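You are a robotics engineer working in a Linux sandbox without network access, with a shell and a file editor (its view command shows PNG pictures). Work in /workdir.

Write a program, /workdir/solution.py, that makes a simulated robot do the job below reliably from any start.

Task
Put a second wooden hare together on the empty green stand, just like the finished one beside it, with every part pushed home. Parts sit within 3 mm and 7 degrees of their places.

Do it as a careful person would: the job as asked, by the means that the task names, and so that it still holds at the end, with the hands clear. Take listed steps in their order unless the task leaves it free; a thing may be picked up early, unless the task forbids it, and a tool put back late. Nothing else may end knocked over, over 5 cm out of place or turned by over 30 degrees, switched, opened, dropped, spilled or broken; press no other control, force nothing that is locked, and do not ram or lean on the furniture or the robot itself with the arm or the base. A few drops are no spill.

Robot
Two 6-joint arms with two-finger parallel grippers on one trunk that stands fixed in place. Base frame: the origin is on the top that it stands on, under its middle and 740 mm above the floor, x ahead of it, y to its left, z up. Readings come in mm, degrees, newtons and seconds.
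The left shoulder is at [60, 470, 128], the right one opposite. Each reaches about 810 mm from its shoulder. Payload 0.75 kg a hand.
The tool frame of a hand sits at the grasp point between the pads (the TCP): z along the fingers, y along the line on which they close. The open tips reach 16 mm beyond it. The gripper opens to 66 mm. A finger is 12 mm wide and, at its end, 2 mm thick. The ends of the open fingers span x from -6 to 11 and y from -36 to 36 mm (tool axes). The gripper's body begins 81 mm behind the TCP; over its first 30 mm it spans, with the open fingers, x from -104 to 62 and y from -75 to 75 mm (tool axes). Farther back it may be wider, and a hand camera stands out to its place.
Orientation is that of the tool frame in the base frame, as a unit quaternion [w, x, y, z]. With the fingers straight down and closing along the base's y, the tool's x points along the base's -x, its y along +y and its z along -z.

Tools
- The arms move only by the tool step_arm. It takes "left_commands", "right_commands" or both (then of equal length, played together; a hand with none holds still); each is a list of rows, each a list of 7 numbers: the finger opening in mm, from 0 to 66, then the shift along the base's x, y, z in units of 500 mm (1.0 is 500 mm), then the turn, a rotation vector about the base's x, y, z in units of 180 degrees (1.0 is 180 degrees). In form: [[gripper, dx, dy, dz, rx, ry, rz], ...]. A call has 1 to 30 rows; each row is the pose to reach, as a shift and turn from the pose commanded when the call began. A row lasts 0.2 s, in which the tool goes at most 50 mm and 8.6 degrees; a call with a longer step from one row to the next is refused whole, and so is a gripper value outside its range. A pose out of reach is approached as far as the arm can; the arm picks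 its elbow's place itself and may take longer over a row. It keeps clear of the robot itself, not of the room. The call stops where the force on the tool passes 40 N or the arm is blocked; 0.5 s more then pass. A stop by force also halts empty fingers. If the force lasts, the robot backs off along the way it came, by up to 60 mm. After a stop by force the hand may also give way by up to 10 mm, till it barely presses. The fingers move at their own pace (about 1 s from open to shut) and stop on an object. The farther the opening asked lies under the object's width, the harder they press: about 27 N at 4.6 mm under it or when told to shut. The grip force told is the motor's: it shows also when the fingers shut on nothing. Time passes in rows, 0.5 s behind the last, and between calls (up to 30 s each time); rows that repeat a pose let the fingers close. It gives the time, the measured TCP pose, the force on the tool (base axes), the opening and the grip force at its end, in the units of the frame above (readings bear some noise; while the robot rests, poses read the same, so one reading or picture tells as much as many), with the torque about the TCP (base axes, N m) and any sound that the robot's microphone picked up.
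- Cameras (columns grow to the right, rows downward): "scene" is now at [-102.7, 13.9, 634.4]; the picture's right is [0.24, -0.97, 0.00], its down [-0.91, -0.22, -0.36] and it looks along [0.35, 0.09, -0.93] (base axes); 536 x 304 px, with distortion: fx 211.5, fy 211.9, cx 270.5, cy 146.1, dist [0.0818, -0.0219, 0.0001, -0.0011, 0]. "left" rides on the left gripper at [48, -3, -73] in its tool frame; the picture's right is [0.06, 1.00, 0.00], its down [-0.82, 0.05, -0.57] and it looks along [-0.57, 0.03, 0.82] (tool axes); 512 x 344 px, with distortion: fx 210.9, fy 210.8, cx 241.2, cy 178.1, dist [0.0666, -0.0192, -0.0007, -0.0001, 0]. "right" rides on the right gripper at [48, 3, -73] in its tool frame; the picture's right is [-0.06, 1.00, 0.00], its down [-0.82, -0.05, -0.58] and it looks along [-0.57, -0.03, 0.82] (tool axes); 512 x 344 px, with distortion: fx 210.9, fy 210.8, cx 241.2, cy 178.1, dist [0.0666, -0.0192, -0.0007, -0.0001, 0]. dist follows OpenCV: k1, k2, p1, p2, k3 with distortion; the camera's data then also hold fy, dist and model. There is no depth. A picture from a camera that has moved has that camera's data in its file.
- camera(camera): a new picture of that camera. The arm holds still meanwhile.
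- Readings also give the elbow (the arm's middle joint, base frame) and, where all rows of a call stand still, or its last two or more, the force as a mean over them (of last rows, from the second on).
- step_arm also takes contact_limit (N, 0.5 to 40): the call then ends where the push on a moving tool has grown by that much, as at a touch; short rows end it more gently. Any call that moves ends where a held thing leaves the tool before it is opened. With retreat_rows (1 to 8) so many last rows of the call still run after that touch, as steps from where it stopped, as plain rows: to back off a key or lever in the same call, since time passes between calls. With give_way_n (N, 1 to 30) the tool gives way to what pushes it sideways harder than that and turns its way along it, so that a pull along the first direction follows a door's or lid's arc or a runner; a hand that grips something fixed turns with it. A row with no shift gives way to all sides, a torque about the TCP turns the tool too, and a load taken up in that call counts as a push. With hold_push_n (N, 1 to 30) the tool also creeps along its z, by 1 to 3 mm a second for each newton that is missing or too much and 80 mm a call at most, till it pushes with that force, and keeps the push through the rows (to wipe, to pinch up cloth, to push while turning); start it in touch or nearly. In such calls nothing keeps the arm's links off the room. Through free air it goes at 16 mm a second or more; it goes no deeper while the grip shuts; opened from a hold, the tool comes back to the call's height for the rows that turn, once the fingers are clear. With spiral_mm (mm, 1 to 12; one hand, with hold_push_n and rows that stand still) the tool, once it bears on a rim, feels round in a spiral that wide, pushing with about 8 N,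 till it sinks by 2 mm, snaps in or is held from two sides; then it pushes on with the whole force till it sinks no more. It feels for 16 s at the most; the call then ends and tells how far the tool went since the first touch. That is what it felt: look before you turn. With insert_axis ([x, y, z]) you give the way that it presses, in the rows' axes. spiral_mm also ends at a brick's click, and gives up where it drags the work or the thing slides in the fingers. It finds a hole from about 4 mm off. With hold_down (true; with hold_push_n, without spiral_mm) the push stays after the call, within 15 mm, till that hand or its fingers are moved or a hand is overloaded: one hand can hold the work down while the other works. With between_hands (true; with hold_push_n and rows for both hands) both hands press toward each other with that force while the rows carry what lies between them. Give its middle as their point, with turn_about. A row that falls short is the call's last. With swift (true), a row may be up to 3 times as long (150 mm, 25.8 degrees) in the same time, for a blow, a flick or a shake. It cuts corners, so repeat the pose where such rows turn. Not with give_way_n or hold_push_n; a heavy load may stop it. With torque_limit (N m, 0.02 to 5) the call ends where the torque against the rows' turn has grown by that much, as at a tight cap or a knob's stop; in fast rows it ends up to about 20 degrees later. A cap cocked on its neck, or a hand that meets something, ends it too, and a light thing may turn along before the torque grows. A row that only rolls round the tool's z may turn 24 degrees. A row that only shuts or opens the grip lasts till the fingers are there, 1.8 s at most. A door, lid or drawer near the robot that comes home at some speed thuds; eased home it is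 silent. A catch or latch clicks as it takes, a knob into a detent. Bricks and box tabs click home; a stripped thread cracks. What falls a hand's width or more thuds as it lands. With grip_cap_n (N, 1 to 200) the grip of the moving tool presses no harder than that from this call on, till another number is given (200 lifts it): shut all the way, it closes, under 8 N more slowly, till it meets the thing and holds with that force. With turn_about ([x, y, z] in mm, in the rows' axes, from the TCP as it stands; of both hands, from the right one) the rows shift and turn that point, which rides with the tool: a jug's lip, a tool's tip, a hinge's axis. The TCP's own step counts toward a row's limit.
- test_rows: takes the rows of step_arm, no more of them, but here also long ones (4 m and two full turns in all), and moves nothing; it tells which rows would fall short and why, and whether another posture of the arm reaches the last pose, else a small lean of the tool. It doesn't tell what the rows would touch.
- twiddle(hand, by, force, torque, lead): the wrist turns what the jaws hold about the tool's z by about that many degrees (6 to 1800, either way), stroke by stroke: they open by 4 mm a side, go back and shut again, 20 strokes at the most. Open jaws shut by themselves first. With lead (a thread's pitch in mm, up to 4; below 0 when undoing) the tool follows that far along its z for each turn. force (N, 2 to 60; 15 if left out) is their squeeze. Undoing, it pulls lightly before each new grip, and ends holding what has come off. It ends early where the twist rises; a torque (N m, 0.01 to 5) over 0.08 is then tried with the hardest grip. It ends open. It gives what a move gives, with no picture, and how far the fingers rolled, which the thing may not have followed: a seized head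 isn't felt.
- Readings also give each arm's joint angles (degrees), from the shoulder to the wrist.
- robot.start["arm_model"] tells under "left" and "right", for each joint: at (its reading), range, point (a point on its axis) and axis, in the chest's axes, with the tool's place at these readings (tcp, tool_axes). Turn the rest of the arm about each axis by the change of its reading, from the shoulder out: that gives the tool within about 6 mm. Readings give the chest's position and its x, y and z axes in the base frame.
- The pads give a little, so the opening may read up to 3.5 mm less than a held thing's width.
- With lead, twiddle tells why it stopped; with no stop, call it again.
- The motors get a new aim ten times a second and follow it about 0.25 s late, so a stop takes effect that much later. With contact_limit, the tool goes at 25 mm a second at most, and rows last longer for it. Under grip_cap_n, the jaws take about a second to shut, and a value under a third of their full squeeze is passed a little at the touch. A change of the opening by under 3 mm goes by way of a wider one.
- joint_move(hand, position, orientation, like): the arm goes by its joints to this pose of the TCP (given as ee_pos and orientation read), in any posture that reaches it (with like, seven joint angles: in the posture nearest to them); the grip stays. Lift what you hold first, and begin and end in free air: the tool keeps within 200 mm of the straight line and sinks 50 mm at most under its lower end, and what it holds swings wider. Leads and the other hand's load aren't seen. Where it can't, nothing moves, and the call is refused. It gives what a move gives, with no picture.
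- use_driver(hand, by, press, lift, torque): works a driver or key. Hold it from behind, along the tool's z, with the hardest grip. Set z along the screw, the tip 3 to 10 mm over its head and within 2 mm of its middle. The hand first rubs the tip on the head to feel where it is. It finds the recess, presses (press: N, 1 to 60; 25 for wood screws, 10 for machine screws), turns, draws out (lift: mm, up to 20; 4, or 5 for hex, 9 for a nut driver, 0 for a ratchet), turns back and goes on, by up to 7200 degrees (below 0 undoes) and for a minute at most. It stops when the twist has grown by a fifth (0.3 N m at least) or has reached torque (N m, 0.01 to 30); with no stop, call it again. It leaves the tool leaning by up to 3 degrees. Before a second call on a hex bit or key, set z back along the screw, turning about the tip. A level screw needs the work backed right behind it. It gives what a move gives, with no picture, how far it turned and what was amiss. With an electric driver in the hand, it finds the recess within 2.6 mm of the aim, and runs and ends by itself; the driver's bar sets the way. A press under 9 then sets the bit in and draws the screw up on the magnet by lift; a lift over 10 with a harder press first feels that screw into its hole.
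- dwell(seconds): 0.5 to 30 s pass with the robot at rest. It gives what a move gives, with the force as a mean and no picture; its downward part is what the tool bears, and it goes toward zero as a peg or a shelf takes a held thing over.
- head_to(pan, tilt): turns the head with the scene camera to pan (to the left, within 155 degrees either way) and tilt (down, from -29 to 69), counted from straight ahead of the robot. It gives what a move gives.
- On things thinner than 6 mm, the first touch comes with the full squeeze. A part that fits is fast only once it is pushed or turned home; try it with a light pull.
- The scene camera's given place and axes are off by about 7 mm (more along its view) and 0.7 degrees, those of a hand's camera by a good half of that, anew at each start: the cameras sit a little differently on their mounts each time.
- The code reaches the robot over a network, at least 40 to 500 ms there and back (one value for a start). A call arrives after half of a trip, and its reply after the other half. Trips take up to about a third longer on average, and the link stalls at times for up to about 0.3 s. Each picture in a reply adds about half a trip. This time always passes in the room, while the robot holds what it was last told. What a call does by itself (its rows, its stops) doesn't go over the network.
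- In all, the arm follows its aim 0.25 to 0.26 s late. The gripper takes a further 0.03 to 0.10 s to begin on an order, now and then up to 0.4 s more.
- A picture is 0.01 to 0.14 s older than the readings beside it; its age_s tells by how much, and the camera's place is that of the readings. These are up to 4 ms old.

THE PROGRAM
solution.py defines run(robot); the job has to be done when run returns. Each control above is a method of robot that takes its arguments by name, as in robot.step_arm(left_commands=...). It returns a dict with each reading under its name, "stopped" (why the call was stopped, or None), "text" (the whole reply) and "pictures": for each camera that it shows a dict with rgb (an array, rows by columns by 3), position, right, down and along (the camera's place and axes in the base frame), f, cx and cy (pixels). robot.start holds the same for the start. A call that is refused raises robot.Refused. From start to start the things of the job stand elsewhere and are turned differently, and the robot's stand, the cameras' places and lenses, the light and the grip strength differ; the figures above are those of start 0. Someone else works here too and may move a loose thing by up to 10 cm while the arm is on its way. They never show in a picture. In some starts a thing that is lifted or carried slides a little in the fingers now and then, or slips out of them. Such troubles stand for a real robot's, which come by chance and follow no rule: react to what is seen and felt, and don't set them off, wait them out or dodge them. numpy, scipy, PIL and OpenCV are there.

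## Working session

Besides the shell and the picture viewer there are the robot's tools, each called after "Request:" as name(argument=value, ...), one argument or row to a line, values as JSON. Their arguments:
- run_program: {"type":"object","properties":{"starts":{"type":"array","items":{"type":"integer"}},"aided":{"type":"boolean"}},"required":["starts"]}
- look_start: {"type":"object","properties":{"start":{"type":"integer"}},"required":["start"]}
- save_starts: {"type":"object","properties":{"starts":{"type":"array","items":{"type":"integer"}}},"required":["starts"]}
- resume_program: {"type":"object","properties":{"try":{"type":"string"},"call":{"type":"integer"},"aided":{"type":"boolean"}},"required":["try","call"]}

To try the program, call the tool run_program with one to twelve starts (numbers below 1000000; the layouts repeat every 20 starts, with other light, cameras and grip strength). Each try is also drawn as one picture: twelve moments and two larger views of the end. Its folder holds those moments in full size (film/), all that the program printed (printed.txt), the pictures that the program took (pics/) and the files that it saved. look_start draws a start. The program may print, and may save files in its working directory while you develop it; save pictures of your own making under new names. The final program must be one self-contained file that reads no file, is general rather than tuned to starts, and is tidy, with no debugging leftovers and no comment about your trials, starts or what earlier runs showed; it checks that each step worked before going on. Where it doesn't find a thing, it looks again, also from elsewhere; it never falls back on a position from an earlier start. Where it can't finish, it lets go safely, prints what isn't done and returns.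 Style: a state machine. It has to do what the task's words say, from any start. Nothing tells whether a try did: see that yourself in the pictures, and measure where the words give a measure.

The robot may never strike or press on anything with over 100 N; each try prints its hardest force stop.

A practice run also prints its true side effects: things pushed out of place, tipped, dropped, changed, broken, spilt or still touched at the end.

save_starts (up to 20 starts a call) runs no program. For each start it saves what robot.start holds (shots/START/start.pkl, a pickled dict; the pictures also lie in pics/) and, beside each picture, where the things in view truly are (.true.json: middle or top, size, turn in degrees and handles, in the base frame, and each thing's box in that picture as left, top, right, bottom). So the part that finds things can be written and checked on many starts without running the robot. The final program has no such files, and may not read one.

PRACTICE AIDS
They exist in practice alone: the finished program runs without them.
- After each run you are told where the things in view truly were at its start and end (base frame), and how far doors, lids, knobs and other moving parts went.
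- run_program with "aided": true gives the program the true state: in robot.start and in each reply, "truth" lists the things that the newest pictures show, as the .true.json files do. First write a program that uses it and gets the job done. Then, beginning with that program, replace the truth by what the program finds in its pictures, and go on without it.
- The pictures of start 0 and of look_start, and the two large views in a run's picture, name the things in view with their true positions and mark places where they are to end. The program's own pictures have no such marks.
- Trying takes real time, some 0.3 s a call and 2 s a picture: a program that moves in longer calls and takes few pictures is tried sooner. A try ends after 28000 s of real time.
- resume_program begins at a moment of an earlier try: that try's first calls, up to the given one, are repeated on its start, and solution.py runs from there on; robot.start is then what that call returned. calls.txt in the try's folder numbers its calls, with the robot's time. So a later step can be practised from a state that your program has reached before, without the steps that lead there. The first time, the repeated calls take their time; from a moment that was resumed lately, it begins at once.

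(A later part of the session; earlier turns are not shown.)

```bash
cd /workdir/src; cat a_geometry.py b_shapes.py c_parts.py
```

```text
"""Puts the second wooden hare together on the empty green stand.

Lengths are in mm, angles in degrees, and poses are 4 x 4 matrices in the base frame.
"""
import copy
from collections import Counter, namedtuple
from dataclasses import dataclass
from functools import cached_property, lru_cache
from itertools import islice, product
from operator import itemgetter

import cv2
import numpy as np
from scipy.interpolate import CubicSpline
from scipy.linalg import block_diag
from scipy.ndimage import gaussian_filter, gaussian_filter1d, maximum_filter, uniform_filter1d
from scipy.optimize import least_squares
from scipy.spatial import ConvexHull
from scipy.spatial.transform import Rotation
from scipy.special import softmax

# ---------------------------------------------------------------- geometry

X, Y, Z = np.eye(3)


def shift(x=0.0, y=0.0, z=0.0):
    pose = np.eye(4)
    pose[:3, 3] = x, y, z
    return pose


def turn(axis, degrees):
    pose = np.eye(4)
    pose[:3, :3] = cv2.Rodrigues(np.asarray(axis, float) * np.radians(degrees))[0]
    return pose


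def frame(rotation, origin):
    pose = shift(*origin)
    pose[:3, :3] = rotation
    return pose


def inverse(pose):
    return frame(pose[:3, :3].T, -pose[:3, :3].T @ pose[:3, 3])


def carry(pose, points):
    return np.asarray(points) @ pose[:3, :3].T + pose[:3, 3]


def rotation_vector(matrix):
    return Rotation.from_matrix(matrix[:3, :3]).as_rotvec(degrees=True)


def nudge(pose, step, pivot=(0, 0, 0)):
    """The pose shifted by step[:3] and turned by step[3:] about a point of its own."""
    rotation = turn(step[3:], 1)[:3, :3] @ pose[:3, :3]
    return frame(rotation, carry(pose, pivot) + step[:3] - rotation @ pivot)


def difference(pose, other, pivot=(0, 0, 0)):
    """The step that nudges other into pose."""
    return np.r_[carry(pose, pivot) - carry(other, pivot), rotation_vector(pose @ inverse(other))]


def norm(vectors):
    return np.linalg.norm(vectors, axis=-1)


def unit(vectors):
    return vectors / np.maximum(norm(vectors), 1e-9)[..., None]


def angle_between(a, b):
    return np.degrees(np.arccos(np.clip(unit(a) @ unit(b), -1, 1)))


def heading(pose):
    return np.degrees(np.arctan2(pose[1, 0], pose[0, 0]))


def levelled(pose):
    return shift(*pose[:2, 3]) @ turn(Z, heading(pose))
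# ---------------------------------------------------------------- shapes

GREEN, RED, BROWN, WOOD, WHITE, BLUE, DARK, PINK, BLACK, GREY, OAK = range(11)
Piece = namedtuple("Piece", "corners paint planes middle radius")
Mark = namedtuple("Mark", "corners paint normals piece")


class Shape:
    """A rigid thing: convex pieces, and marks (holes and patches of paint) drawn on them."""

    def __init__(self, pieces, marks=()):
        loops = [np.asarray(item[0], float) for item in (*pieces, *marks)]
        self.points = np.vstack(loops)
        ends = np.cumsum([0] + [len(loop) for loop in loops])
        spans = [np.arange(a, b) for a, b in zip(ends, ends[1:])]
        self.pieces = []
        for span, (_, paint) in zip(spans, pieces):
            points = self.points[span]
            planes = np.unique(ConvexHull(points).equations.round(4), axis=0)
            middle = (points.min(0) + points.max(0)) / 2
            self.pieces.append(Piece(span, paint, planes, middle, norm(points - middle).max()))
        self.marks = [Mark(span, paint, np.broadcast_to(normals, (len(span), 3)), piece)
                      for span, (_, paint, normals, piece) in zip(spans[len(pieces):], marks)]
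        self.low, self.high = self.points.min(0), self.points.max(0)
        self.middle = (self.low + self.high) / 2
        self.radius = norm(self.points - self.middle).max()

    @cached_property
    def skin(self):
        """Points about 4 mm apart along the edges of the pieces."""
        points = []
        for piece in self.pieces:
            corners = self.points[piece.corners]
            points.append(corners)
            sides = np.unique(np.sort(ConvexHull(corners).simplices[:, [0, 1, 1, 2, 2, 0]].reshape(-1, 2)), axis=0)
            points += [np.linspace(a, b, int(norm(b - a) / 4) + 2) for a, b in corners[sides] if norm(b - a) > 6]
        points = np.vstack(points)
        return points[np.unique((points / 3).round(), axis=0, return_index=True)[1]]

    def distance(self, points, horizon):
        """How near the points come (negative inside), if that is under horizon."""
        points = points[np.maximum(self.low - points, points - self.high).max(1) < horizon]
        for piece in self.pieces:
            near = points[norm(points - piece.middle) < piece.radius + max(horizon, 0)]
            if len(near):
                horizon = min(horizon, (near @ piece.planes[:, :3].T + piece.planes[:, 3]).max(1).min())
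        return horizon


def joined(things):
    """One shape out of several, each at its pose."""
    pieces, marks = [], []
    for shape, pose in things:
        points = carry(pose, shape.points)
        marks += [(points[m.corners], m.paint, m.normals @ pose[:3, :3].T, m.piece + len(pieces)) for m in shape.marks]
        pieces += [(points[piece.corners], piece.paint) for piece in shape.pieces]
    return Shape(pieces, marks)


def resting(shape, up):
    """The pose of a shape that lies with this side up and its middle over the origin."""
    pose = frame(Rotation.align_vectors([Z], [up])[0].as_matrix(), (0, 0, 0))
    return shift(*-carry(pose, shape.middle)) @ pose


def clearance(movers, obstacles, horizon=20.0):
    """The least gap between two lists of placed shapes, if that is under horizon."""
    for shape, pose in movers:
        for other, place in obstacles:
            between = inverse(place) @ pose
            middle = carry(between, shape.middle)
            if norm(middle - middle.clip(other.low, other.high)) < shape.radius + max(horizon, 0):
                horizon = other.distance(carry(between, shape.skin), horizon)
                horizon = shape.distance(carry(inverse(between), other.skin), horizon)
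    return horizon


def rectangle(x, y, length, width=None):
    half = np.array([length, length if width is None else width]) / 2
    return np.array([[1, 1], [-1, 1], [-1, -1], [1, -1]]) * half + [x, y]


def rounded(x0, x1, y0, y1, radii, steps=5):
    arcs = []
    corners = [(x1, y1, 1, 1), (x0, y1, -1, 1), (x0, y0, -1, -1), (x1, y0, 1, -1)]
    for quarter, ((x, y, sx, sy), r) in enumerate(zip(corners, radii)):
        a = (quarter + np.linspace(0, 1, steps + 1)) * np.pi / 2
        arcs.append(np.c_[x - sx * r + r * np.cos(a), y - sy * r + r * np.sin(a)])
    return np.vstack(arcs)


def circle(radius, steps=32):
    a = np.arange(steps) * 2 * np.pi / steps
    return np.c_[np.cos(a), np.sin(a)] * radius


def level(outline, z):
    return np.c_[outline, np.full(len(outline), z)]


def prism(outline, z0, z1):
    return np.vstack([level(outline, z0), level(outline, z1)])


def slab(outline, z0, z1, bevel=0.7):
    """A prism with bevelled rims."""
    tangents = unit(np.roll(outline, -1, 0) - np.roll(outline, 1, 0))
    normals = tangents[:, ::-1] * [1, -1]
    face = outline - bevel * normals * np.sign(np.sum(normals * (outline - outline.mean(0)), 1))[:, None]
    return np.vstack([prism(face, z0, z1), prism(outline, z0 + bevel, z1 - bevel)])


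def box(x0, x1, y0, y1, z0, z1):
    return prism(np.array([[x0, y0], [x1, y0], [x1, y1], [x0, y1]]), z0, z1)


def peg(length, width, root, tip, x=0.0, y=0.0):
    """A square peg with a chamfered tip."""
    shoulder = tip - 1.5 * np.sign(tip - root)
    return np.vstack([prism(rectangle(x, y, length, width), root, shoulder),
                      level(rectangle(x, y, length - 2, width - 2), tip)])


def turned(heights, radii, steps=32):
    return np.vstack([level(circle(r, steps), z) for z, r in zip(heights, radii)])


def barrel(heights, radii, rings=13, steps=32):
    """A turned piece with a smooth profile through these radii."""
    share = -np.cos(np.linspace(0.35, np.pi - 0.35, rings))
    z = np.interp(share, share[[0, -1]], [heights[0], heights[-1]])
    return turned(z, np.sqrt(CubicSpline(heights, np.square(radii))(z)), steps)


def ball(middle, radius, steps=12):
    a = np.linspace(0.2, np.pi - 0.2, steps // 2 + 1)
    return turned(np.cos(a), np.sin(a), steps) * radius + middle


# ---------------------------------------------------------------- the robot's own shapes
# The hand frame has the tool's axes, and its origin midway between the fingertips.

DOWN = turn(Y, 180)
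WRIST = Shape([(piece, BLACK) for piece in (
    box(-33, 20, -76, 76, -118, -94), box(20, 58, -24, 24, -128, -80),
    box(-107, -33, -32, 32, -158, -108), box(-50, 35, -40, 40, -250, -118))])
FOREARM_SHAPE = Shape([(prism(circle(48, 8), -20, 330)[:, [2, 0, 1]], BLACK)])
TRUNK = Shape([(piece, BLACK) for piece in (
    prism(circle(48, 16), 0, 46), prism(circle(34, 12), 46, 108),
    np.vstack([level(circle(24, 8), 108), level(circle(24, 8) - [130, 0], 600)]))])
ARM_BASE = Shape([(prism(circle(115, 12), 0, 30), BLACK), (prism(circle(70, 12), 30, 190), BLACK)])


@lru_cache(256)
def fingers(opening):
    """The tapered ends of both fingers, and their roots."""
    def section(side, z, x0, x1, inner, outer):
        return [[x, side * (opening / 2 + y), z] for x in (x0, x1) for y in (inner, outer)]

    ends, roots = [], []
    for side in (1, -1):
        waist = section(side, -45, -21.2, 14, 4.2, 21.3)
        ends.append((section(side, 0, -5, 5, 0, 1.7) + waist, BLACK))
        roots.append((waist + section(side, -58, -33, 25, 5, 31) + section(side, -95, -33, 25, 6, 32), BLACK))
    return Shape(ends), Shape(roots)


def hand_shapes(hand, opening):
    return [(shape, hand) for shape in (*fingers(round(opening, 1)), WRIST)]


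# ---------------------------------------------------------------- the things of the job
# A part's frame has x to the hare's front, y to its left and z up, as the part sits in the hare.

BOARD_TOP, STAND_TOP = 6.0, 22.0
RACK_SLOTS = shift(-45, 108, 19), shift(-45, 160, 19)


@dataclass(eq=False)
class Grasp:
    hand: np.ndarray
    width: float
    cost: float


@dataclass(eq=False)
class Kind:
    name: str
    shape: Shape
    seats: list                     # its places in the stand's frame
    travel: float                   # how far it slides on or in
    grasps: list
    rests: list                     # sides that may face up, each with the cost of setting it down so
    joint: tuple = (0, 0, 0)        # the point that enters first
    way: tuple = (0, 0, -1)         # the direction in which it goes home
    turns: int = 1                  # how many turns about z fill a seat alike

    def __post_init__(self):
        self.paint, self.way = self.shape.pieces[0].paint, np.array(self.way, float)
        self.grasps = [grasp for grasp in self.grasps
                       if clearance(hand_shapes(grasp.hand, grasp.width + 3), [(self.shape, np.eye(4))], 1) > 0.8]


def hole(x, y, z, length, width=None, facing=Z):
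    return level(rectangle(x, y, length, width), z), DARK, facing, 0


def grasps(centre, across, width, depth, best_lean, leans, cost=0.0):
    """Grasps that close along a line and come from above, leaning about that line.

    The fingertips reach depth beyond the centre. A negative lean lowers the hand's camera.
    """
    result = []
    for closing in (across, -across):
        upright = frame(np.c_[np.cross(Z, closing), closing, -Z], centre)
        result += [Grasp(upright @ turn(Y, lean) @ shift(z=depth), width, cost + ((lean - best_lean) / 30) ** 2)
                   for lean in leans]
    return result


def spins(count):
    return [turn(Z, 360 * k / count) for k in range(count)]


def rolled(angles):
    """The rests of a round thing that lies on its side."""
    return [(turn(Z, angle)[:3, 0], np.inf) for angle in angles]


def make_stand():
    plate = prism(rounded(-48, 48, -60, 60, (30, 30, 24, 24)), BOARD_TOP, STAND_TOP)
    return Shape([(plate, GREEN), (peg(12, 12, STAND_TOP, 47, x=-10), WOOD)], [hole(20, 39.1, STAND_TOP, 8.5)])


def make_board():
    rack = rectangle(-45, 134, 26, 84)
    holders = (45, 168, 26, 32, 8.5, 8.5), (45, 112.5, 30, 24, 17.6, 9.5), (-6, -266.5, 30, 24, 17.6, 9.5)
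    blocks = [(prism(outline, BOARD_TOP, 19), WOOD) for outline in (rack, *(rectangle(*h[:4]) for h in holders))]
    slots = [(level(rectangle(*h[:2], *h[4:]), 19), DARK, Z, k) for k, h in enumerate(holders, 2)]
    return Shape([(box(-95, 95, -330, 330, 0, BOARD_TOP), GREY), *blocks], slots)


def make_feet():
    toe = rounded(13.5, 46, 3, 21, (8.4, 0.5, 0.5, 8.4), 4)
    outlines = [rounded(-15, 13.5, -21, 21, (0.5, 6.6, 6.6, 0.5), 4), toe, toe * [1, -1]]
    shape = Shape([(slab(part, 0, 9, 0.5), WHITE) for part in outlines], [hole(0, 0, 9, 12), hole(0, 0, 0, 12, facing=-Z)])
    holds = [grasp for x, cost in ((2, 0), (12, 0.7), (24, 2), (34, 3))
             for z, extra in ((1.8, 0), (3.5, 0.7), (5, 2))
             for grasp in grasps((x, 0, z), Y, 42, 0, 0, range(-45, 46, 15), cost + extra)]
    return Kind("feet", shape, [shift(-10, 0, 22)], 25, holds, [(Z, 0)])


def make_body():
    trunk = barrel((0, 6, 16, 28, 40, 50, 58, 64), (16.9, 22.75, 26.5, 27.2, 25.75, 22.75, 18, 11.7), 15, 40)
    trunk[:, 1] = trunk[:, 1].clip(-22, 22)
    y, z = (circle(1, 20) * [10.7, 12.2] + [0, 27.6]).T
    belly = np.c_[np.sqrt((27.1 - 0.0075 * (z - 25.5) ** 2) ** 2 - y ** 2), y, z]
    sides = [(level(rectangle(0, 42, 8), 22 * side)[:, [0, 2, 1]], DARK, side * Y, 0) for side in (1, -1)]
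    shape = Shape([(trunk, BROWN), (peg(10, 10, 64, 84), WOOD), (ball((-28, 0, 16), 8.05, 20), WHITE)],
                  [hole(0, 0, 0, 12, facing=-Z), (belly, WHITE, unit(belly * [1, 1, 0]), 0), *sides])
    holds = grasps((0, 0, 36), Y, 44, 8, -15, range(-60, 61, 15))
    for angle in range(-30, 31, 15):
        holds += grasps((0, 0, 33), turn(Z, angle)[:3, 0], 54, 5, 0, range(-60, 61, 15), 4)
    rests = [(Z, 0), (Y, 1), (-Y, 1)] + rolled((0, 45, 135, 180, 225, 315))
    return Kind("body", shape, [shift(-10, 0, 31)], 16, holds, rests)


def make_collar():
    wing = np.array([[x, y, side * z] for x in (13.5, 20.9) for y, z in ((0, 1.2), (13, 3.75)) for side in (1, -1)])
    shape = Shape([(piece, RED) for piece in (slab(circle(15), -4, 4, 1), wing, wing * [1, -1, 1], ball((19.8, 0, 0), 3))],
                  [hole(0, 0, 4, 10), hole(0, 0, -4, 10, facing=-Z)])
    holds = [grasp for angle in (0, -15, 15) for z, extra in ((-2.3, 0), (-1, 0.7), (0.5, 2))
             for grasp in grasps((0, 0, z), turn(Z, angle)[:3, 1], 30, 0, 0, range(-45, 46, 15), extra + abs(angle) / 8)]
    holds += [grasp for z, extra in ((-2.3, 3), (-1, 4)) for grasp in grasps((3, 0, z), X, 36, 0, 0, range(-45, 46, 15), extra)]
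    return Kind("collar", shape, [shift(-10, 0, 99)], 20, holds, [(Z, 0)], (0, 0, -4))


def make_head():
    pieces = [(barrel(np.linspace(0, 34, 5), (14.5, 21.35, 22.8, 21.55, 15.95), 11, 40), BROWN),
              (ball((22.3, 0, 15), 2.9), PINK)]
    for side in (1, -1):
        pieces += [(ball((20.9, 3.8 * side, 10.7), np.array([2.8, 5.3, 3.7])), WHITE),
                   (ball((20.1, 8.7 * side, 22), np.array([1.85, 1.85, 2.4])), DARK)]
    shape = Shape(pieces, [hole(0, 0, 0, 10, facing=-Z), hole(0, 9.5, 34, 6, 8), hole(0, -9.5, 34, 6, 8)])
    holds = [grasp for angle in range(-45, 46, 15)
             for grasp in grasps((0, 0, 18), turn(Z, angle)[:3, 1], 46, 8, -15, range(-60, 61, 15), abs(angle) / 45)]
    holds += grasps((0, 0, 17), Y, 46, 6, 0, (-135, -120, 120, 135))
    rests = [(Z, 0), (-Z, 1), (X, 6)] + rolled(range(60, 360, 60))
    return Kind("head", shape, [shift(-10, 0, 103)], 12, holds, rests)


def make_ear():
    def leaf(profile):
        return np.array(profile + [(-y, z) for y, z in profile[::-1]])

    blade = leaf([(5.8, 0), (7.95, 25), (7.5, 32), (2.7, 50.1), (0.7, 52)])
    inside = leaf([(2.1, 7.7), (4.5, 27.2), (3.8, 33), (0.9, 44.6)])
    shape = Shape([(slab(blade, -2.95, 2.95, 0.6)[:, [2, 0, 1]], BROWN), (peg(5.8, 8, 0, -11), WOOD)],
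                  [(level(inside, 3)[:, [2, 0, 1]], PINK, X, 0)])
    holds = grasps((0, 0, 28), X, 6, 8, -15, range(-60, 61, 15)) + grasps((0, 0, 28), Y, 16, 8, -15, range(-60, 61, 15), 1)
    for x in (-2, 2):
        holds += grasps((x, 0, 28), Y, 16, 0, 0, (-60, -45, -30, 30, 45, 60), 3)
    return Kind("ear", shape, [shift(-10, -9.5, 137), shift(-10, 9.5, 137)], 11, holds, [(X, 0), (-X, 0)], (0, 0, -11))


def make_arm():
    plate = rounded(-8.55, 8.55, -30.8, 9, (8, 8, 4.6, 4.6), 4)
    plate[:, 0] *= np.interp(plate[:, 1], (-26, 1), (0.925, 1))
    shape = Shape([(slab(plate, 0, 8.8, 0.6)[:, [0, 2, 1]], BROWN), (peg(8, 8, 0, -12)[:, [0, 2, 1]], WOOD)])
    holds = grasps((0, 4.4, -25), Y, 9, 2, 0, (-60, -50, -45, -40, 40, 45, 50, 60), 4)
    for y, side in ((6, 1), (4, -1)):
        for grasp in grasps((0, y, -7), X, 17, 0, 0, range(-75, 76, 15)):
            outward = np.degrees(np.arcsin(-grasp.hand[1, 2]))
            if (outward + 1) * side > 0:
                holds.append(Grasp(grasp.hand, grasp.width, min(((outward - 30) / 30) ** 2, 3) + (grasp.hand[1, 0] < 0)))
    seats = [shift(-10, 22, 73), shift(-10, -22, 73) @ turn(Z, 180)]
    rests = [(Z, 2), (X, 0), (-X, 0), (-Y, 0), (Y + 0.45 * Z, 0)]
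    return Kind("arm", shape, seats, 12, holds, rests, (0, -12, 0), (0, -1, 0))


def make_egg():
    profile = CubicSpline((0, 3.3, 8.4, 15, 21.7, 28.4, 33.4), np.square((5.9, 9.7, 12, 12.95, 11.85, 8.6, 2)))
    bands = (0, 1.5, 4, 7, 10.7), (10.7, 13.1), (13.1, 16, 19), (19, 21.2), (21.2, 24, 26.5, 28.8, 30.8, 32.2, 33.1, 33.4)
    pieces = [(turned(band, np.sqrt(profile(band)), 28), (BLUE, WHITE)[k % 2]) for k, band in enumerate(bands)]
    shape = Shape(pieces + [(peg(8, 8, 0, -10), WOOD)])
    holds = [grasp for angle in range(0, 180, 15)
             for grasp in grasps((0, 0, 15), turn(Z, angle)[:3, 1], 26, 7, -30, range(-60, 61, 15))]
    return Kind("egg", shape, [shift(20, 39, 21.7)], 10, holds, [(Z, 2)] + rolled((0, 30, 60)), (0, 0, -10), turns=4)


STAND, BOARD = make_stand(), make_board()
FEET, EGG, BODY, ARM, COLLAR, HEAD, EAR = KINDS = (
    make_feet(), make_egg(), make_body(), make_arm(), make_collar(), make_head(), make_ear())
NEEDS = {BODY: FEET, ARM: BODY, COLLAR: BODY, HEAD: COLLAR, EAR: HEAD}
HOSTS = {ARM: BODY, COLLAR: BODY, HEAD: BODY, EAR: HEAD}
EGG_SHELL, EGG_PEG = (Shape([(EGG.shape.points[piece.corners], piece.paint) for piece in pieces])
                      for pieces in (EGG.shape.pieces[:-1], EGG.shape.pieces[-1:]))
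UNKNOWN_PART = Shape([(prism(circle(32, 12), 0, 90), BROWN)])


def assembly(fitted):
    """The stand with these seats filled: pairs of a kind and the number of its seat."""
    return joined([(STAND, np.eye(4))] + [(kind.shape, kind.seats[number]) for kind, number in fitted])


FINISHED_HARE = assembly([(kind, number) for kind in KINDS for number in range(len(kind.seats))])


def pokes():
    """Poses of the shut hand, in an arm's frame, in which the fingertips touch the arm's outer face."""
    hands = [shift(z=-5) @ turn(Z, swing) @ turn(X, -lean) @ DOWN @ spin
             for swing in (-30, 0, 30) for lean in (45, 60) for spin in spins(4)]
    return [Grasp(shift(y=ARM.shape.high[1] - carry(hand, fingers(0)[0].points)[:, 1].min()) @ hand, 0, 0) for hand in hands]
```

```bash
cd /workdir/src; cut -c1-220 d_vision.py
```

```text
# ---------------------------------------------------------------- vision

Outline = namedtuple("Outline", "points pixels normals inner outer ends")
Fit = namedtuple("Fit", "pose score information count")
BOARD_TINT = np.array([0.08, 0.12])
# A small network that tells paints apart. Each row is a unit: the weights of its five colour terms, then its vote for each paint.
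PAINT_WEIGHTS = np.array([
    [-0.48, 0.30, 0.65, 0.48, -0.33, 1.28, -0.65, -0.13, 0.12, -0.88, -2.23, 4.24, -1.86, -1.59, 1.74, -0.04],
    [3.19, -2.48, -2.42, -0.35, 0.05, 0.96, 0.63, 0.51, -1.80, 1.30, -0.64, -0.54, -0.73, 0.08, 2.69, -2.45],
    [0.58, 2.15, -1.27, 0.35, -1.39, -0.21, -0.12, -0.06, 0.24, -0.80, -0.44, -0.98, 0.19, -0.08, 0.62, 1.65],
    [2.33, -4.56, 2.17, 0.09, -0.11, -0.49, -0.45, -1.47, 1.55, 0.11, -0.61, -0.84, -1.37, 0.39, 0.96, 2.21],
    [-1.47, 1.98, -1.23, 0.64, 0.39, -0.60, 1.72, 0.12, -0.07, -0.69, -1.52, 0.07, 1.86, 0.79, -1.30, -0.38],
    [-1.87, 1.16, 0.71, -0.06, -0.15, 0.88, 1.22, 1.36, 0.97, 1.10, -0.41, -3.72, 0.36, -1.65, 1.17, -1.28],
    [-1.96, 3.96, 3.29, -0.26, 0.26, -0.36, 1.32, 0.19, -0.60, -0.60, -0.84, -1.57, 1.09, -0.27, 1.52, 0.12],
    [3.11, -1.40, 0.05, 0.52, -0.01, 1.55, -1.94, 1.13, 0.79, 1.68, 0.44, -1.88, 1.33, -0.01, -1.45, -1.66],
    [0.49, 1.63, -0.38, -0.12, 0.11, -2.87, -0.06, 0.59, -0.24, 0.22, -1.48, 2.42, -2.39, 2.82, -0.18, 1.17],
    [-0.01, -0.13, -1.39, -0.68, -0.33, 0.03, -1.67, -1.19, -0.09, -0.74, 1.13, 0.32, 0.03, 2.37, -1.17, 0.96],
    [-0.19, 0.18, 0.02, -0.46, -0.46, -0.91, 0.76, 0.71, -0.40, 0.19, -1.03, 2.99, -0.50, 2.02, -1.84, -2.00],
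    [-0.46, -0.22, 1.10, -0.38, 0.44, 1.31, -1.07, 0.84, 0.81, -1.13, -1.55, 0.61, -2.12, 2.47, -0.22, 0.04]], np.float32)


class Picture:
    """A camera picture with its lens and pose, the shapes that ride with the camera, and those that stood by."""

    def __init__(self, data, tint=BOARD_TINT):
        self.image = data["rgb"].astype(np.float32)
        self.size = np.array(self.image.shape[1::-1])
        self.focus = np.array([data["f"], data.get("fy", data["f"])])
        self.centre = np.array([data["cx"], data["cy"]])
        self.lens = data.get("dist", np.zeros(5))
        axes = Rotation.from_matrix(np.c_[data["right"], data["down"], data["along"]])
        self.pose = frame(axes.as_matrix(), data["position"])
        self.arm, self.riders, self.bystanders = None, [], []
        self.balance(tint)

    def colours(self):
        """Red against green, green against blue, and brightness, all as logarithms."""
        red, green, blue = np.log(cv2.GaussianBlur(self.image, (0, 0), 0.6) + 8).transpose(2, 0, 1)
        return red - green, green - blue, (red + green + blue) / 3

    def balance(self, tint):
        """Works out how likely each paint is at each pixel, from 0 to 255, given the tint that the grey board has."""
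        a, b, light = self.colours()
        cast = np.float32(tint - BOARD_TINT)
        local = light - cv2.blur(light, (55, 55))
        terms = np.array([np.ones_like(a), (a - cast[0]) * 4, (b - cast[1]) * 4, (light - 4.4) * 1.5, local * 3])
        units = np.tanh(np.tensordot(PAINT_WEIGHTS[:, :5], terms, 1))
        self.paints = np.uint8(255 * softmax(np.tensordot(PAINT_WEIGHTS[:, 5:].T, units, 1), axis=0))

    def project(self, points):
        """Pixels of points given in the camera's frame."""
        k1, k2, p1, p2, k3 = self.lens
        x, y = points[..., 0] / points[..., 2], points[..., 1] / points[..., 2]
        r = np.minimum(x * x + y * y, 2.6)
        gain = 1 + r * (k1 + r * (k2 + r * k3))
        u = x * gain + 2 * p1 * x * y + p2 * (r + 2 * x * x)
        v = y * gain + p1 * (r + 2 * y * y) + 2 * p2 * x * y
        return np.stack([u, v], -1) * self.focus + self.centre

    def pixels(self, points):
        local = carry(inverse(self.pose), points)
        local[..., 2] = np.maximum(local[..., 2], 5)
        return self.project(local)

    def rays(self, pixels):
        pixels = np.asarray(pixels, float)
        rays = np.concatenate([(pixels - self.centre) / self.focus, np.ones_like(pixels[..., :1])], -1)
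        for _ in range(6):
            rays[..., :2] -= (self.project(rays) - pixels) / self.focus
        return rays @ self.pose[:3, :3].T

    def on_level(self, pixels, z):
        rays, eye = self.rays(pixels), self.pose[:3, 3]
        return eye + rays * (z - eye[2]) / np.minimum(rays[..., 2:], -1e-3)

    def blockers(self):
        """The parts of the robot that may hide something."""
        return [(shape, self.pose @ pose) for shape, pose in self.riders] + self.bystanders

    def holds(self, pixels, margin=3):
        return ((pixels > margin) & (pixels < self.size - 1 - margin)).all(-1)


def sample(image, pixels):
    pixels = pixels.astype(np.float32)
    return cv2.remap(image, pixels[..., 0], pixels[..., 1], cv2.INTER_CUBIC, borderMode=cv2.BORDER_REPLICATE)


def ray_depth(piece, eye, targets):
    """Where the rays from eye enter a convex piece: 1 is at the target, inf is a miss."""
    result = np.full(len(targets), np.inf)
    rays = targets - eye
    near = norm(np.cross(unit(rays), piece.middle - eye)) < piece.radius
    if near.any():
        slope = rays[near] @ piece.planes[:, :3].T
        where = -(piece.planes[:, :3] @ eye + piece.planes[:, 3]) / np.where(slope == 0, 1e-9, slope)
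        first = np.where(slope < 0, where, -np.inf).max(1)
        last = np.where(slope >= 0, where, np.inf).min(1)
        result[near] = np.where((first < last) & (last > 0), first, np.inf)
    return result


def walk(corners, local, pixels, usable, spacing):
    """Even samples round a loop: its two corners, the blend of them and the outward normal."""
    following = np.roll(corners, -1)
    a, b = pixels[corners], pixels[following]
    lengths = norm(b - a) + 1e-9
    marks = np.r_[0, np.cumsum(lengths)]
    count = int(min(marks[-1] / spacing, 400)) + 1
    along = (np.arange(count) + 0.5) * marks[-1] / count
    side = np.searchsorted(marks, along) - 1
    share = (along - marks[side]) / lengths[side]
    first, second = corners[side], following[side]
    blend = share * local[first, 2] / (share * local[first, 2] + (1 - share) * local[second, 2])
    winding = np.sign(np.sum(a[:, 0] * b[:, 1] - a[:, 1] * b[:, 0]))
    normals = (b - a)[side, ::-1] * [winding, -winding] / lengths[side, None]
    return np.c_[first, second, blend, normals][usable[first] & usable[second] & (marks[-1] > 6)]


def outline(picture, shape, pose, others=(), spacing=2.0):
    """Samples on those edges of the shape that the picture should show."""
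    to_camera = inverse(picture.pose) @ pose
    eye = inverse(to_camera)[:3, 3]
    local = carry(to_camera, shape.points)
    usable = local[:, 2] > 8
    local[:, 2] = np.maximum(local[:, 2], 8)
    pixels = picture.project(local)
    flat = (local[:, :2] / local[:, 2:]).astype(np.float32)
    loops = []
    for index, piece in enumerate(shape.pieces):
        hull = cv2.convexHull(flat[piece.corners], returnPoints=False)[:, 0]
        loops.append((piece.corners[hull], index, piece.paint, -1))
    for mark in shape.marks:
        facing = np.sum(unit(eye - shape.points[mark.corners]) * mark.normals, 1) > 0.25
        usable[mark.corners] &= facing
        if facing.any():
            loops.append((mark.corners, mark.piece, mark.paint, shape.pieces[mark.piece].paint))
    rows = [walk(loop[0], local, pixels, usable, spacing) for loop in loops]
    owner, inner, outer = np.repeat([loop[1:] for loop in loops], [len(r) for r in rows], 0).T
    rows = np.vstack(rows)
    ends, blend, normals = rows[:, :2].astype(int), rows[:, 2:3], rows[:, 3:]
    points = shape.points[ends[:, 0]] * (1 - blend) + shape.points[ends[:, 1]] * blend
    local = carry(to_camera, points)
    pixels = picture.project(local)
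    keep = picture.holds(pixels) & (norm(local[:, :2]) < 1.5 * local[:, 2])

    beside = carry(picture.pose, local + level(normals, 0) * local[:, 2:] * 0.8 / picture.focus[0])
    limit = 1 - 1.5 / norm(local)
    behind = np.where(outer >= 0, -np.inf, np.inf)
    for number, (thing, place) in enumerate([(shape, pose), *others, *picture.blockers()]):
        if number and thing is shape and place is pose:
            continue
        back = inverse(place)
        eye, targets = carry(back, picture.pose[:3, 3]), carry(back, beside)
        if not np.any(norm(np.cross(unit(targets - eye), thing.middle - eye)) < thing.radius):
            continue
        for index, piece in enumerate(thing.pieces):
            depth = ray_depth(piece, eye, targets)
            if number == 0:
                depth[owner == index] = np.inf
            keep &= depth > limit
            nearer = depth < behind
            behind[nearer], outer[nearer] = depth[nearer], piece.paint
    keep &= outer != inner
    return Outline(points[keep], pixels[keep], normals[keep], inner[keep], outer[keep], rows[keep, :3])


def find_edges(picture, edges, reach):
    """How far outside each sample the picture's edge lies, and how convincing it is."""
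    steps = np.arange(-reach - 3, reach + 3.01, 0.5)
    across = edges.pixels[:, None] + steps[:, None] * edges.normals[:, None]
    tangents = edges.normals[:, None, ::-1] * [1, -1]
    colours = sum(sample(picture.image, across + k * tangents) for k in (-0.8, 0, 0.8)) / 3
    slope = 2 * norm(gaussian_filter1d(colours, 1.2, axis=1, order=1))
    contrast = slope / (gaussian_filter1d(colours.mean(2), 2, axis=1) + 25)
    inside = np.zeros(slope.shape)
    for paints, weight in ((edges.inner, 1.0), (edges.outer, -0.7)):
        for paint in np.unique(paints[paints >= 0]):
            inside[paints == paint] += weight / 255 * sample(picture.paints[paint], across[paints == paint])
    inside = uniform_filter1d(inside, 4, axis=1)
    quality = np.zeros(slope.shape)
    quality[:, 4:-4] = np.clip(0.2 + inside[:, :-8] - inside[:, 8:], 0.02, 1)
    quality[:, 1:-1] *= (slope[:, 1:-1] > slope[:, :-2]) & (slope[:, 1:-1] >= slope[:, 2:])
    quality *= contrast / (contrast + 0.08) * (np.abs(steps) <= reach)
    best = np.argmax(quality * np.exp(-0.5 * (steps / reach) ** 2), 1).clip(1, len(steps) - 2)
    before, peak, after = (slope[np.arange(len(best)), best + k] for k in (-1, 0, 1))
    fine = np.clip((before - after) / np.minimum(before - 2 * peak + after, -1e-6), -2, 2)
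    return steps[best] + fine / 4, quality[np.arange(len(best)), best]


def leverage(picture, edges, pose, pivot):
    """Pixels by which each edge sample moves outward for each component of a nudge."""
    points = carry(pose, edges.points)
    local = carry(inverse(picture.pose), points)
    normals = edges.normals * picture.focus
    pull = np.c_[normals, -np.sum(normals * local[:, :2], 1) / local[:, 2]] / local[:, 2:]
    pull = pull @ picture.pose[:3, :3].T
    return np.c_[pull, np.radians(np.cross(points - carry(pose, pivot), pull))]


def stiffness(spread, axes=np.eye(4)):
    """Information matrix of a pose known to within spread, along and about the given axes."""
    basis = np.kron(np.eye(2), axes[:3, :3])
    return basis @ np.diag(np.array(spread, float) ** -2) @ basis.T


def loosened(information, spread):
    """What is left of an information matrix under a further doubt of this spread."""
    return np.linalg.inv(np.linalg.inv(information) + np.diag(np.square(spread)))


def doubt(picture, reference):
    """Information matrix of a picture's pose against that of another: nearby postures agree best."""
    same_arm = picture.arm is not None and picture.arm is reference.arm
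    spread = min(1.8, 0.05 + 0.015 * np.abs(picture.joints - reference.joints).sum()) if same_arm else 1.8
    return stiffness(spread * np.array([1, 1, 1, 0.2, 0.2, 0.2]))


def fit_together(pictures, guesses, others=(), reaches=(6, 4, 2.5, 1.5)):
    """Draws the edges of some shapes onto those of the pictures.

    A guess is a shape, a pose and a prior that holds it near that pose. The last picture is taken to be
    where it says; the others may be a little off.
    """
    shapes, expected, priors = zip(*guesses)
    count, pivot = len(shapes), carry(expected[0], shapes[0].middle)
    prior = block_diag(*priors, *(doubt(picture, pictures[-1]) for picture in pictures[:-1]))
    state, poses = np.zeros((count + len(pictures), 6)), list(expected)
    for reach in reaches:
        rows = []
        for slot, picture in enumerate(pictures, count):
            error = nudge(np.eye(4), state[slot], pivot)
            placed = [(shape, error @ pose) for shape, pose in zip(shapes, poses)]
            for index, (shape, pose) in enumerate(placed):
                edges = outline(picture, shape, pose, [*placed, *others])
                lever = np.zeros((len(edges.points), *state.shape))
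                if len(lever):
                    lever[:, index] = leverage(picture, edges, pose, shape.middle)
                    lever[:, slot] = leverage(picture, edges, pose, carry(inverse(pose), pivot))
                    rows.append(np.c_[lever[:, :-1].reshape(len(lever), -1), *find_edges(picture, edges, reach),
                                      np.full(len(lever), index)])
        if sum(map(len, rows)) < 12:
            return [Fit(pose, 0.0, prior, 0) for _, pose, prior in guesses]
        rows = np.vstack(rows)
        lever, (offsets, quality, owner) = rows[:, :-3], rows[:, -3:].T
        step, scale = np.zeros(len(prior)), max(0.35, reach / 4)
        for power in (1, 1, 2, 2, 2):
            weights = quality / (1 + ((offsets - lever @ step) / scale) ** 2) ** power / (2 * scale) ** 2
            information = lever.T @ (lever * weights[:, None])
            step = np.linalg.solve(information + prior, lever.T @ (weights * offsets) - prior @ state[:-1].ravel())
        state[:-1] += step.reshape(-1, 6)
        poses = [nudge(pose, change, shape.middle) for pose, change, shape in zip(expected, state, shapes)]
    merit = quality * np.exp(-0.5 * ((offsets - lever @ step) / 0.7) ** 2)
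    counts = np.bincount(owner.astype(int), minlength=count)
    return [Fit(poses[k], merit[owner == k].sum() / max(counts[k], 1), (information + prior)[6 * k:, 6 * k:][:6, :6], counts[k])
            for k in range(count)]


def fit(pictures, shape, pose, prior, others=(), reaches=(6, 4, 2.5, 1.5)):
    return fit_together(pictures, [(shape, pose, prior)], others, reaches)[0]


def best_fit(pictures, shape, poses, prior, others=(), reaches=(6, 4, 2.5, 1.5, 1.5)):
    return max((fit(pictures, shape, pose, prior, others, reaches) for pose in poses), key=evidence)


def evidence(found):
    """Edges that were found count for a fit, and edges that are missing against it."""
    return found.count * (found.score - 0.25)


def grid(reach, step):
    """Level offsets within reach."""
    steps = np.arange(-(reach // step), reach // step + 1) * step
    offsets = level(np.stack(np.meshgrid(steps, steps), -1).reshape(-1, 2), 0)
    return offsets[norm(offsets) <= reach]


def cloud(reach, step):
    """Offsets within reach, in all directions."""
    offsets = np.vstack([grid(reach, step) + k * step * Z for k in range(-int(reach / step), int(reach / step) + 1)])
    return offsets[norm(offsets) <= reach]


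def slide(pictures, shape, pose, offsets, others=(), band=2.0):
    """Shifts a pose to where the paints change across its outline as they should. Returns merit and pose."""
    middle = carry(pose, shape.middle)
    merit = np.zeros(len(offsets))
    for picture in pictures:
        edges = outline(picture, shape, pose, others, 3.0)
        moved = picture.pixels(carry(pose, edges.points) + offsets[:, None])
        depth = max(1.2, band * picture.focus[0] / norm(middle - picture.pose[:3, 3]))
        for side in (1, -1):
            u, v = (moved - side * depth * edges.normals).round().clip(0, picture.size - 1).astype(int).transpose(2, 0, 1)
            merit += side / 255 * picture.paints[edges.inner, v, u].sum(1)
        merit -= 0.25 * len(edges.inner)
    return merit.max(), shift(*offsets[merit.argmax()]) @ pose


def shortlist(pictures, shape, poses, offsets, count, others=(), band=2.0):
    """Those poses that match the paints best, each slid to its best offset."""
    ranked = sorted((slide(pictures, shape, pose, offsets, others, band) for pose in poses), key=itemgetter(0), reverse=True)
    return [pose for _, pose in ranked[:count]]


def board_tint(pictures, board):
    """The tint with which a camera shows the grey board."""
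    spots = carry(board, grid(330, 15) * [0.25, 1, 0] + [0, 0, BOARD_TOP])
    tints = []
    for picture in pictures:
        pixels = picture.pixels(spots)
        u, v = pixels[picture.holds(pixels)].astype(int).T
        a, b, light = (colour[v, u] for colour in picture.colours())
        tints.append(np.c_[a, b][(light > 4.4) & (np.abs(a - BOARD_TINT[0]) < 0.2)])
    tints = np.vstack(tints)
    return np.median(tints, 0) if len(tints) > 50 else BOARD_TINT


def triangulate(pictures, paint, near, size):
    """The point in space, near a given one, at which all pictures show a patch of this paint and size."""
    points = near + np.vstack([grid(40, 4) + height * Z for height in range(-12, 70, 4)])
    votes = 1
    for picture in pictures:
        blur = size / 2 * picture.focus[0] / norm(near - picture.pose[:3, 3])
        votes = votes * sample(gaussian_filter(np.float32(picture.paints[paint]), blur), picture.pixels(points)[None])[0]
    return points[votes.argmax()]


def cover(picture, things):
    """A mask of the pixels that these things take up, leaving out flat ground."""
    mask = np.zeros(picture.image.shape[:2], np.uint8)
    for shape, pose in things:
        points = carry(pose, shape.points)
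        pixels, ahead = picture.pixels(points).clip(-9000, 9000), carry(inverse(picture.pose), points)[:, 2] > 5
        for piece in shape.pieces:
            if piece.paint not in (GREEN, GREY) and ahead[piece.corners].any():
                cv2.fillConvexPoly(mask, cv2.convexHull(np.int32(pixels[piece.corners].round())), 1)
    return mask


def vote(pictures, paints, points, known):
    """For each paint, how much of it the pictures show at each point of a field, where no known thing is in the way."""
    votes, voters = 0, 0.3
    for picture in pictures:
        pixels = picture.pixels(points)
        free = 1 - cv2.dilate(cover(picture, known + picture.blockers()), np.ones((5, 5)))
        weight = picture.holds(pixels) * sample(np.float32(free), pixels).clip(0, 1)
        votes = votes + weight / 255 * np.array([sample(picture.paints[paint], pixels) for paint in paints])
        voters = voters + weight
    return votes / voters
```

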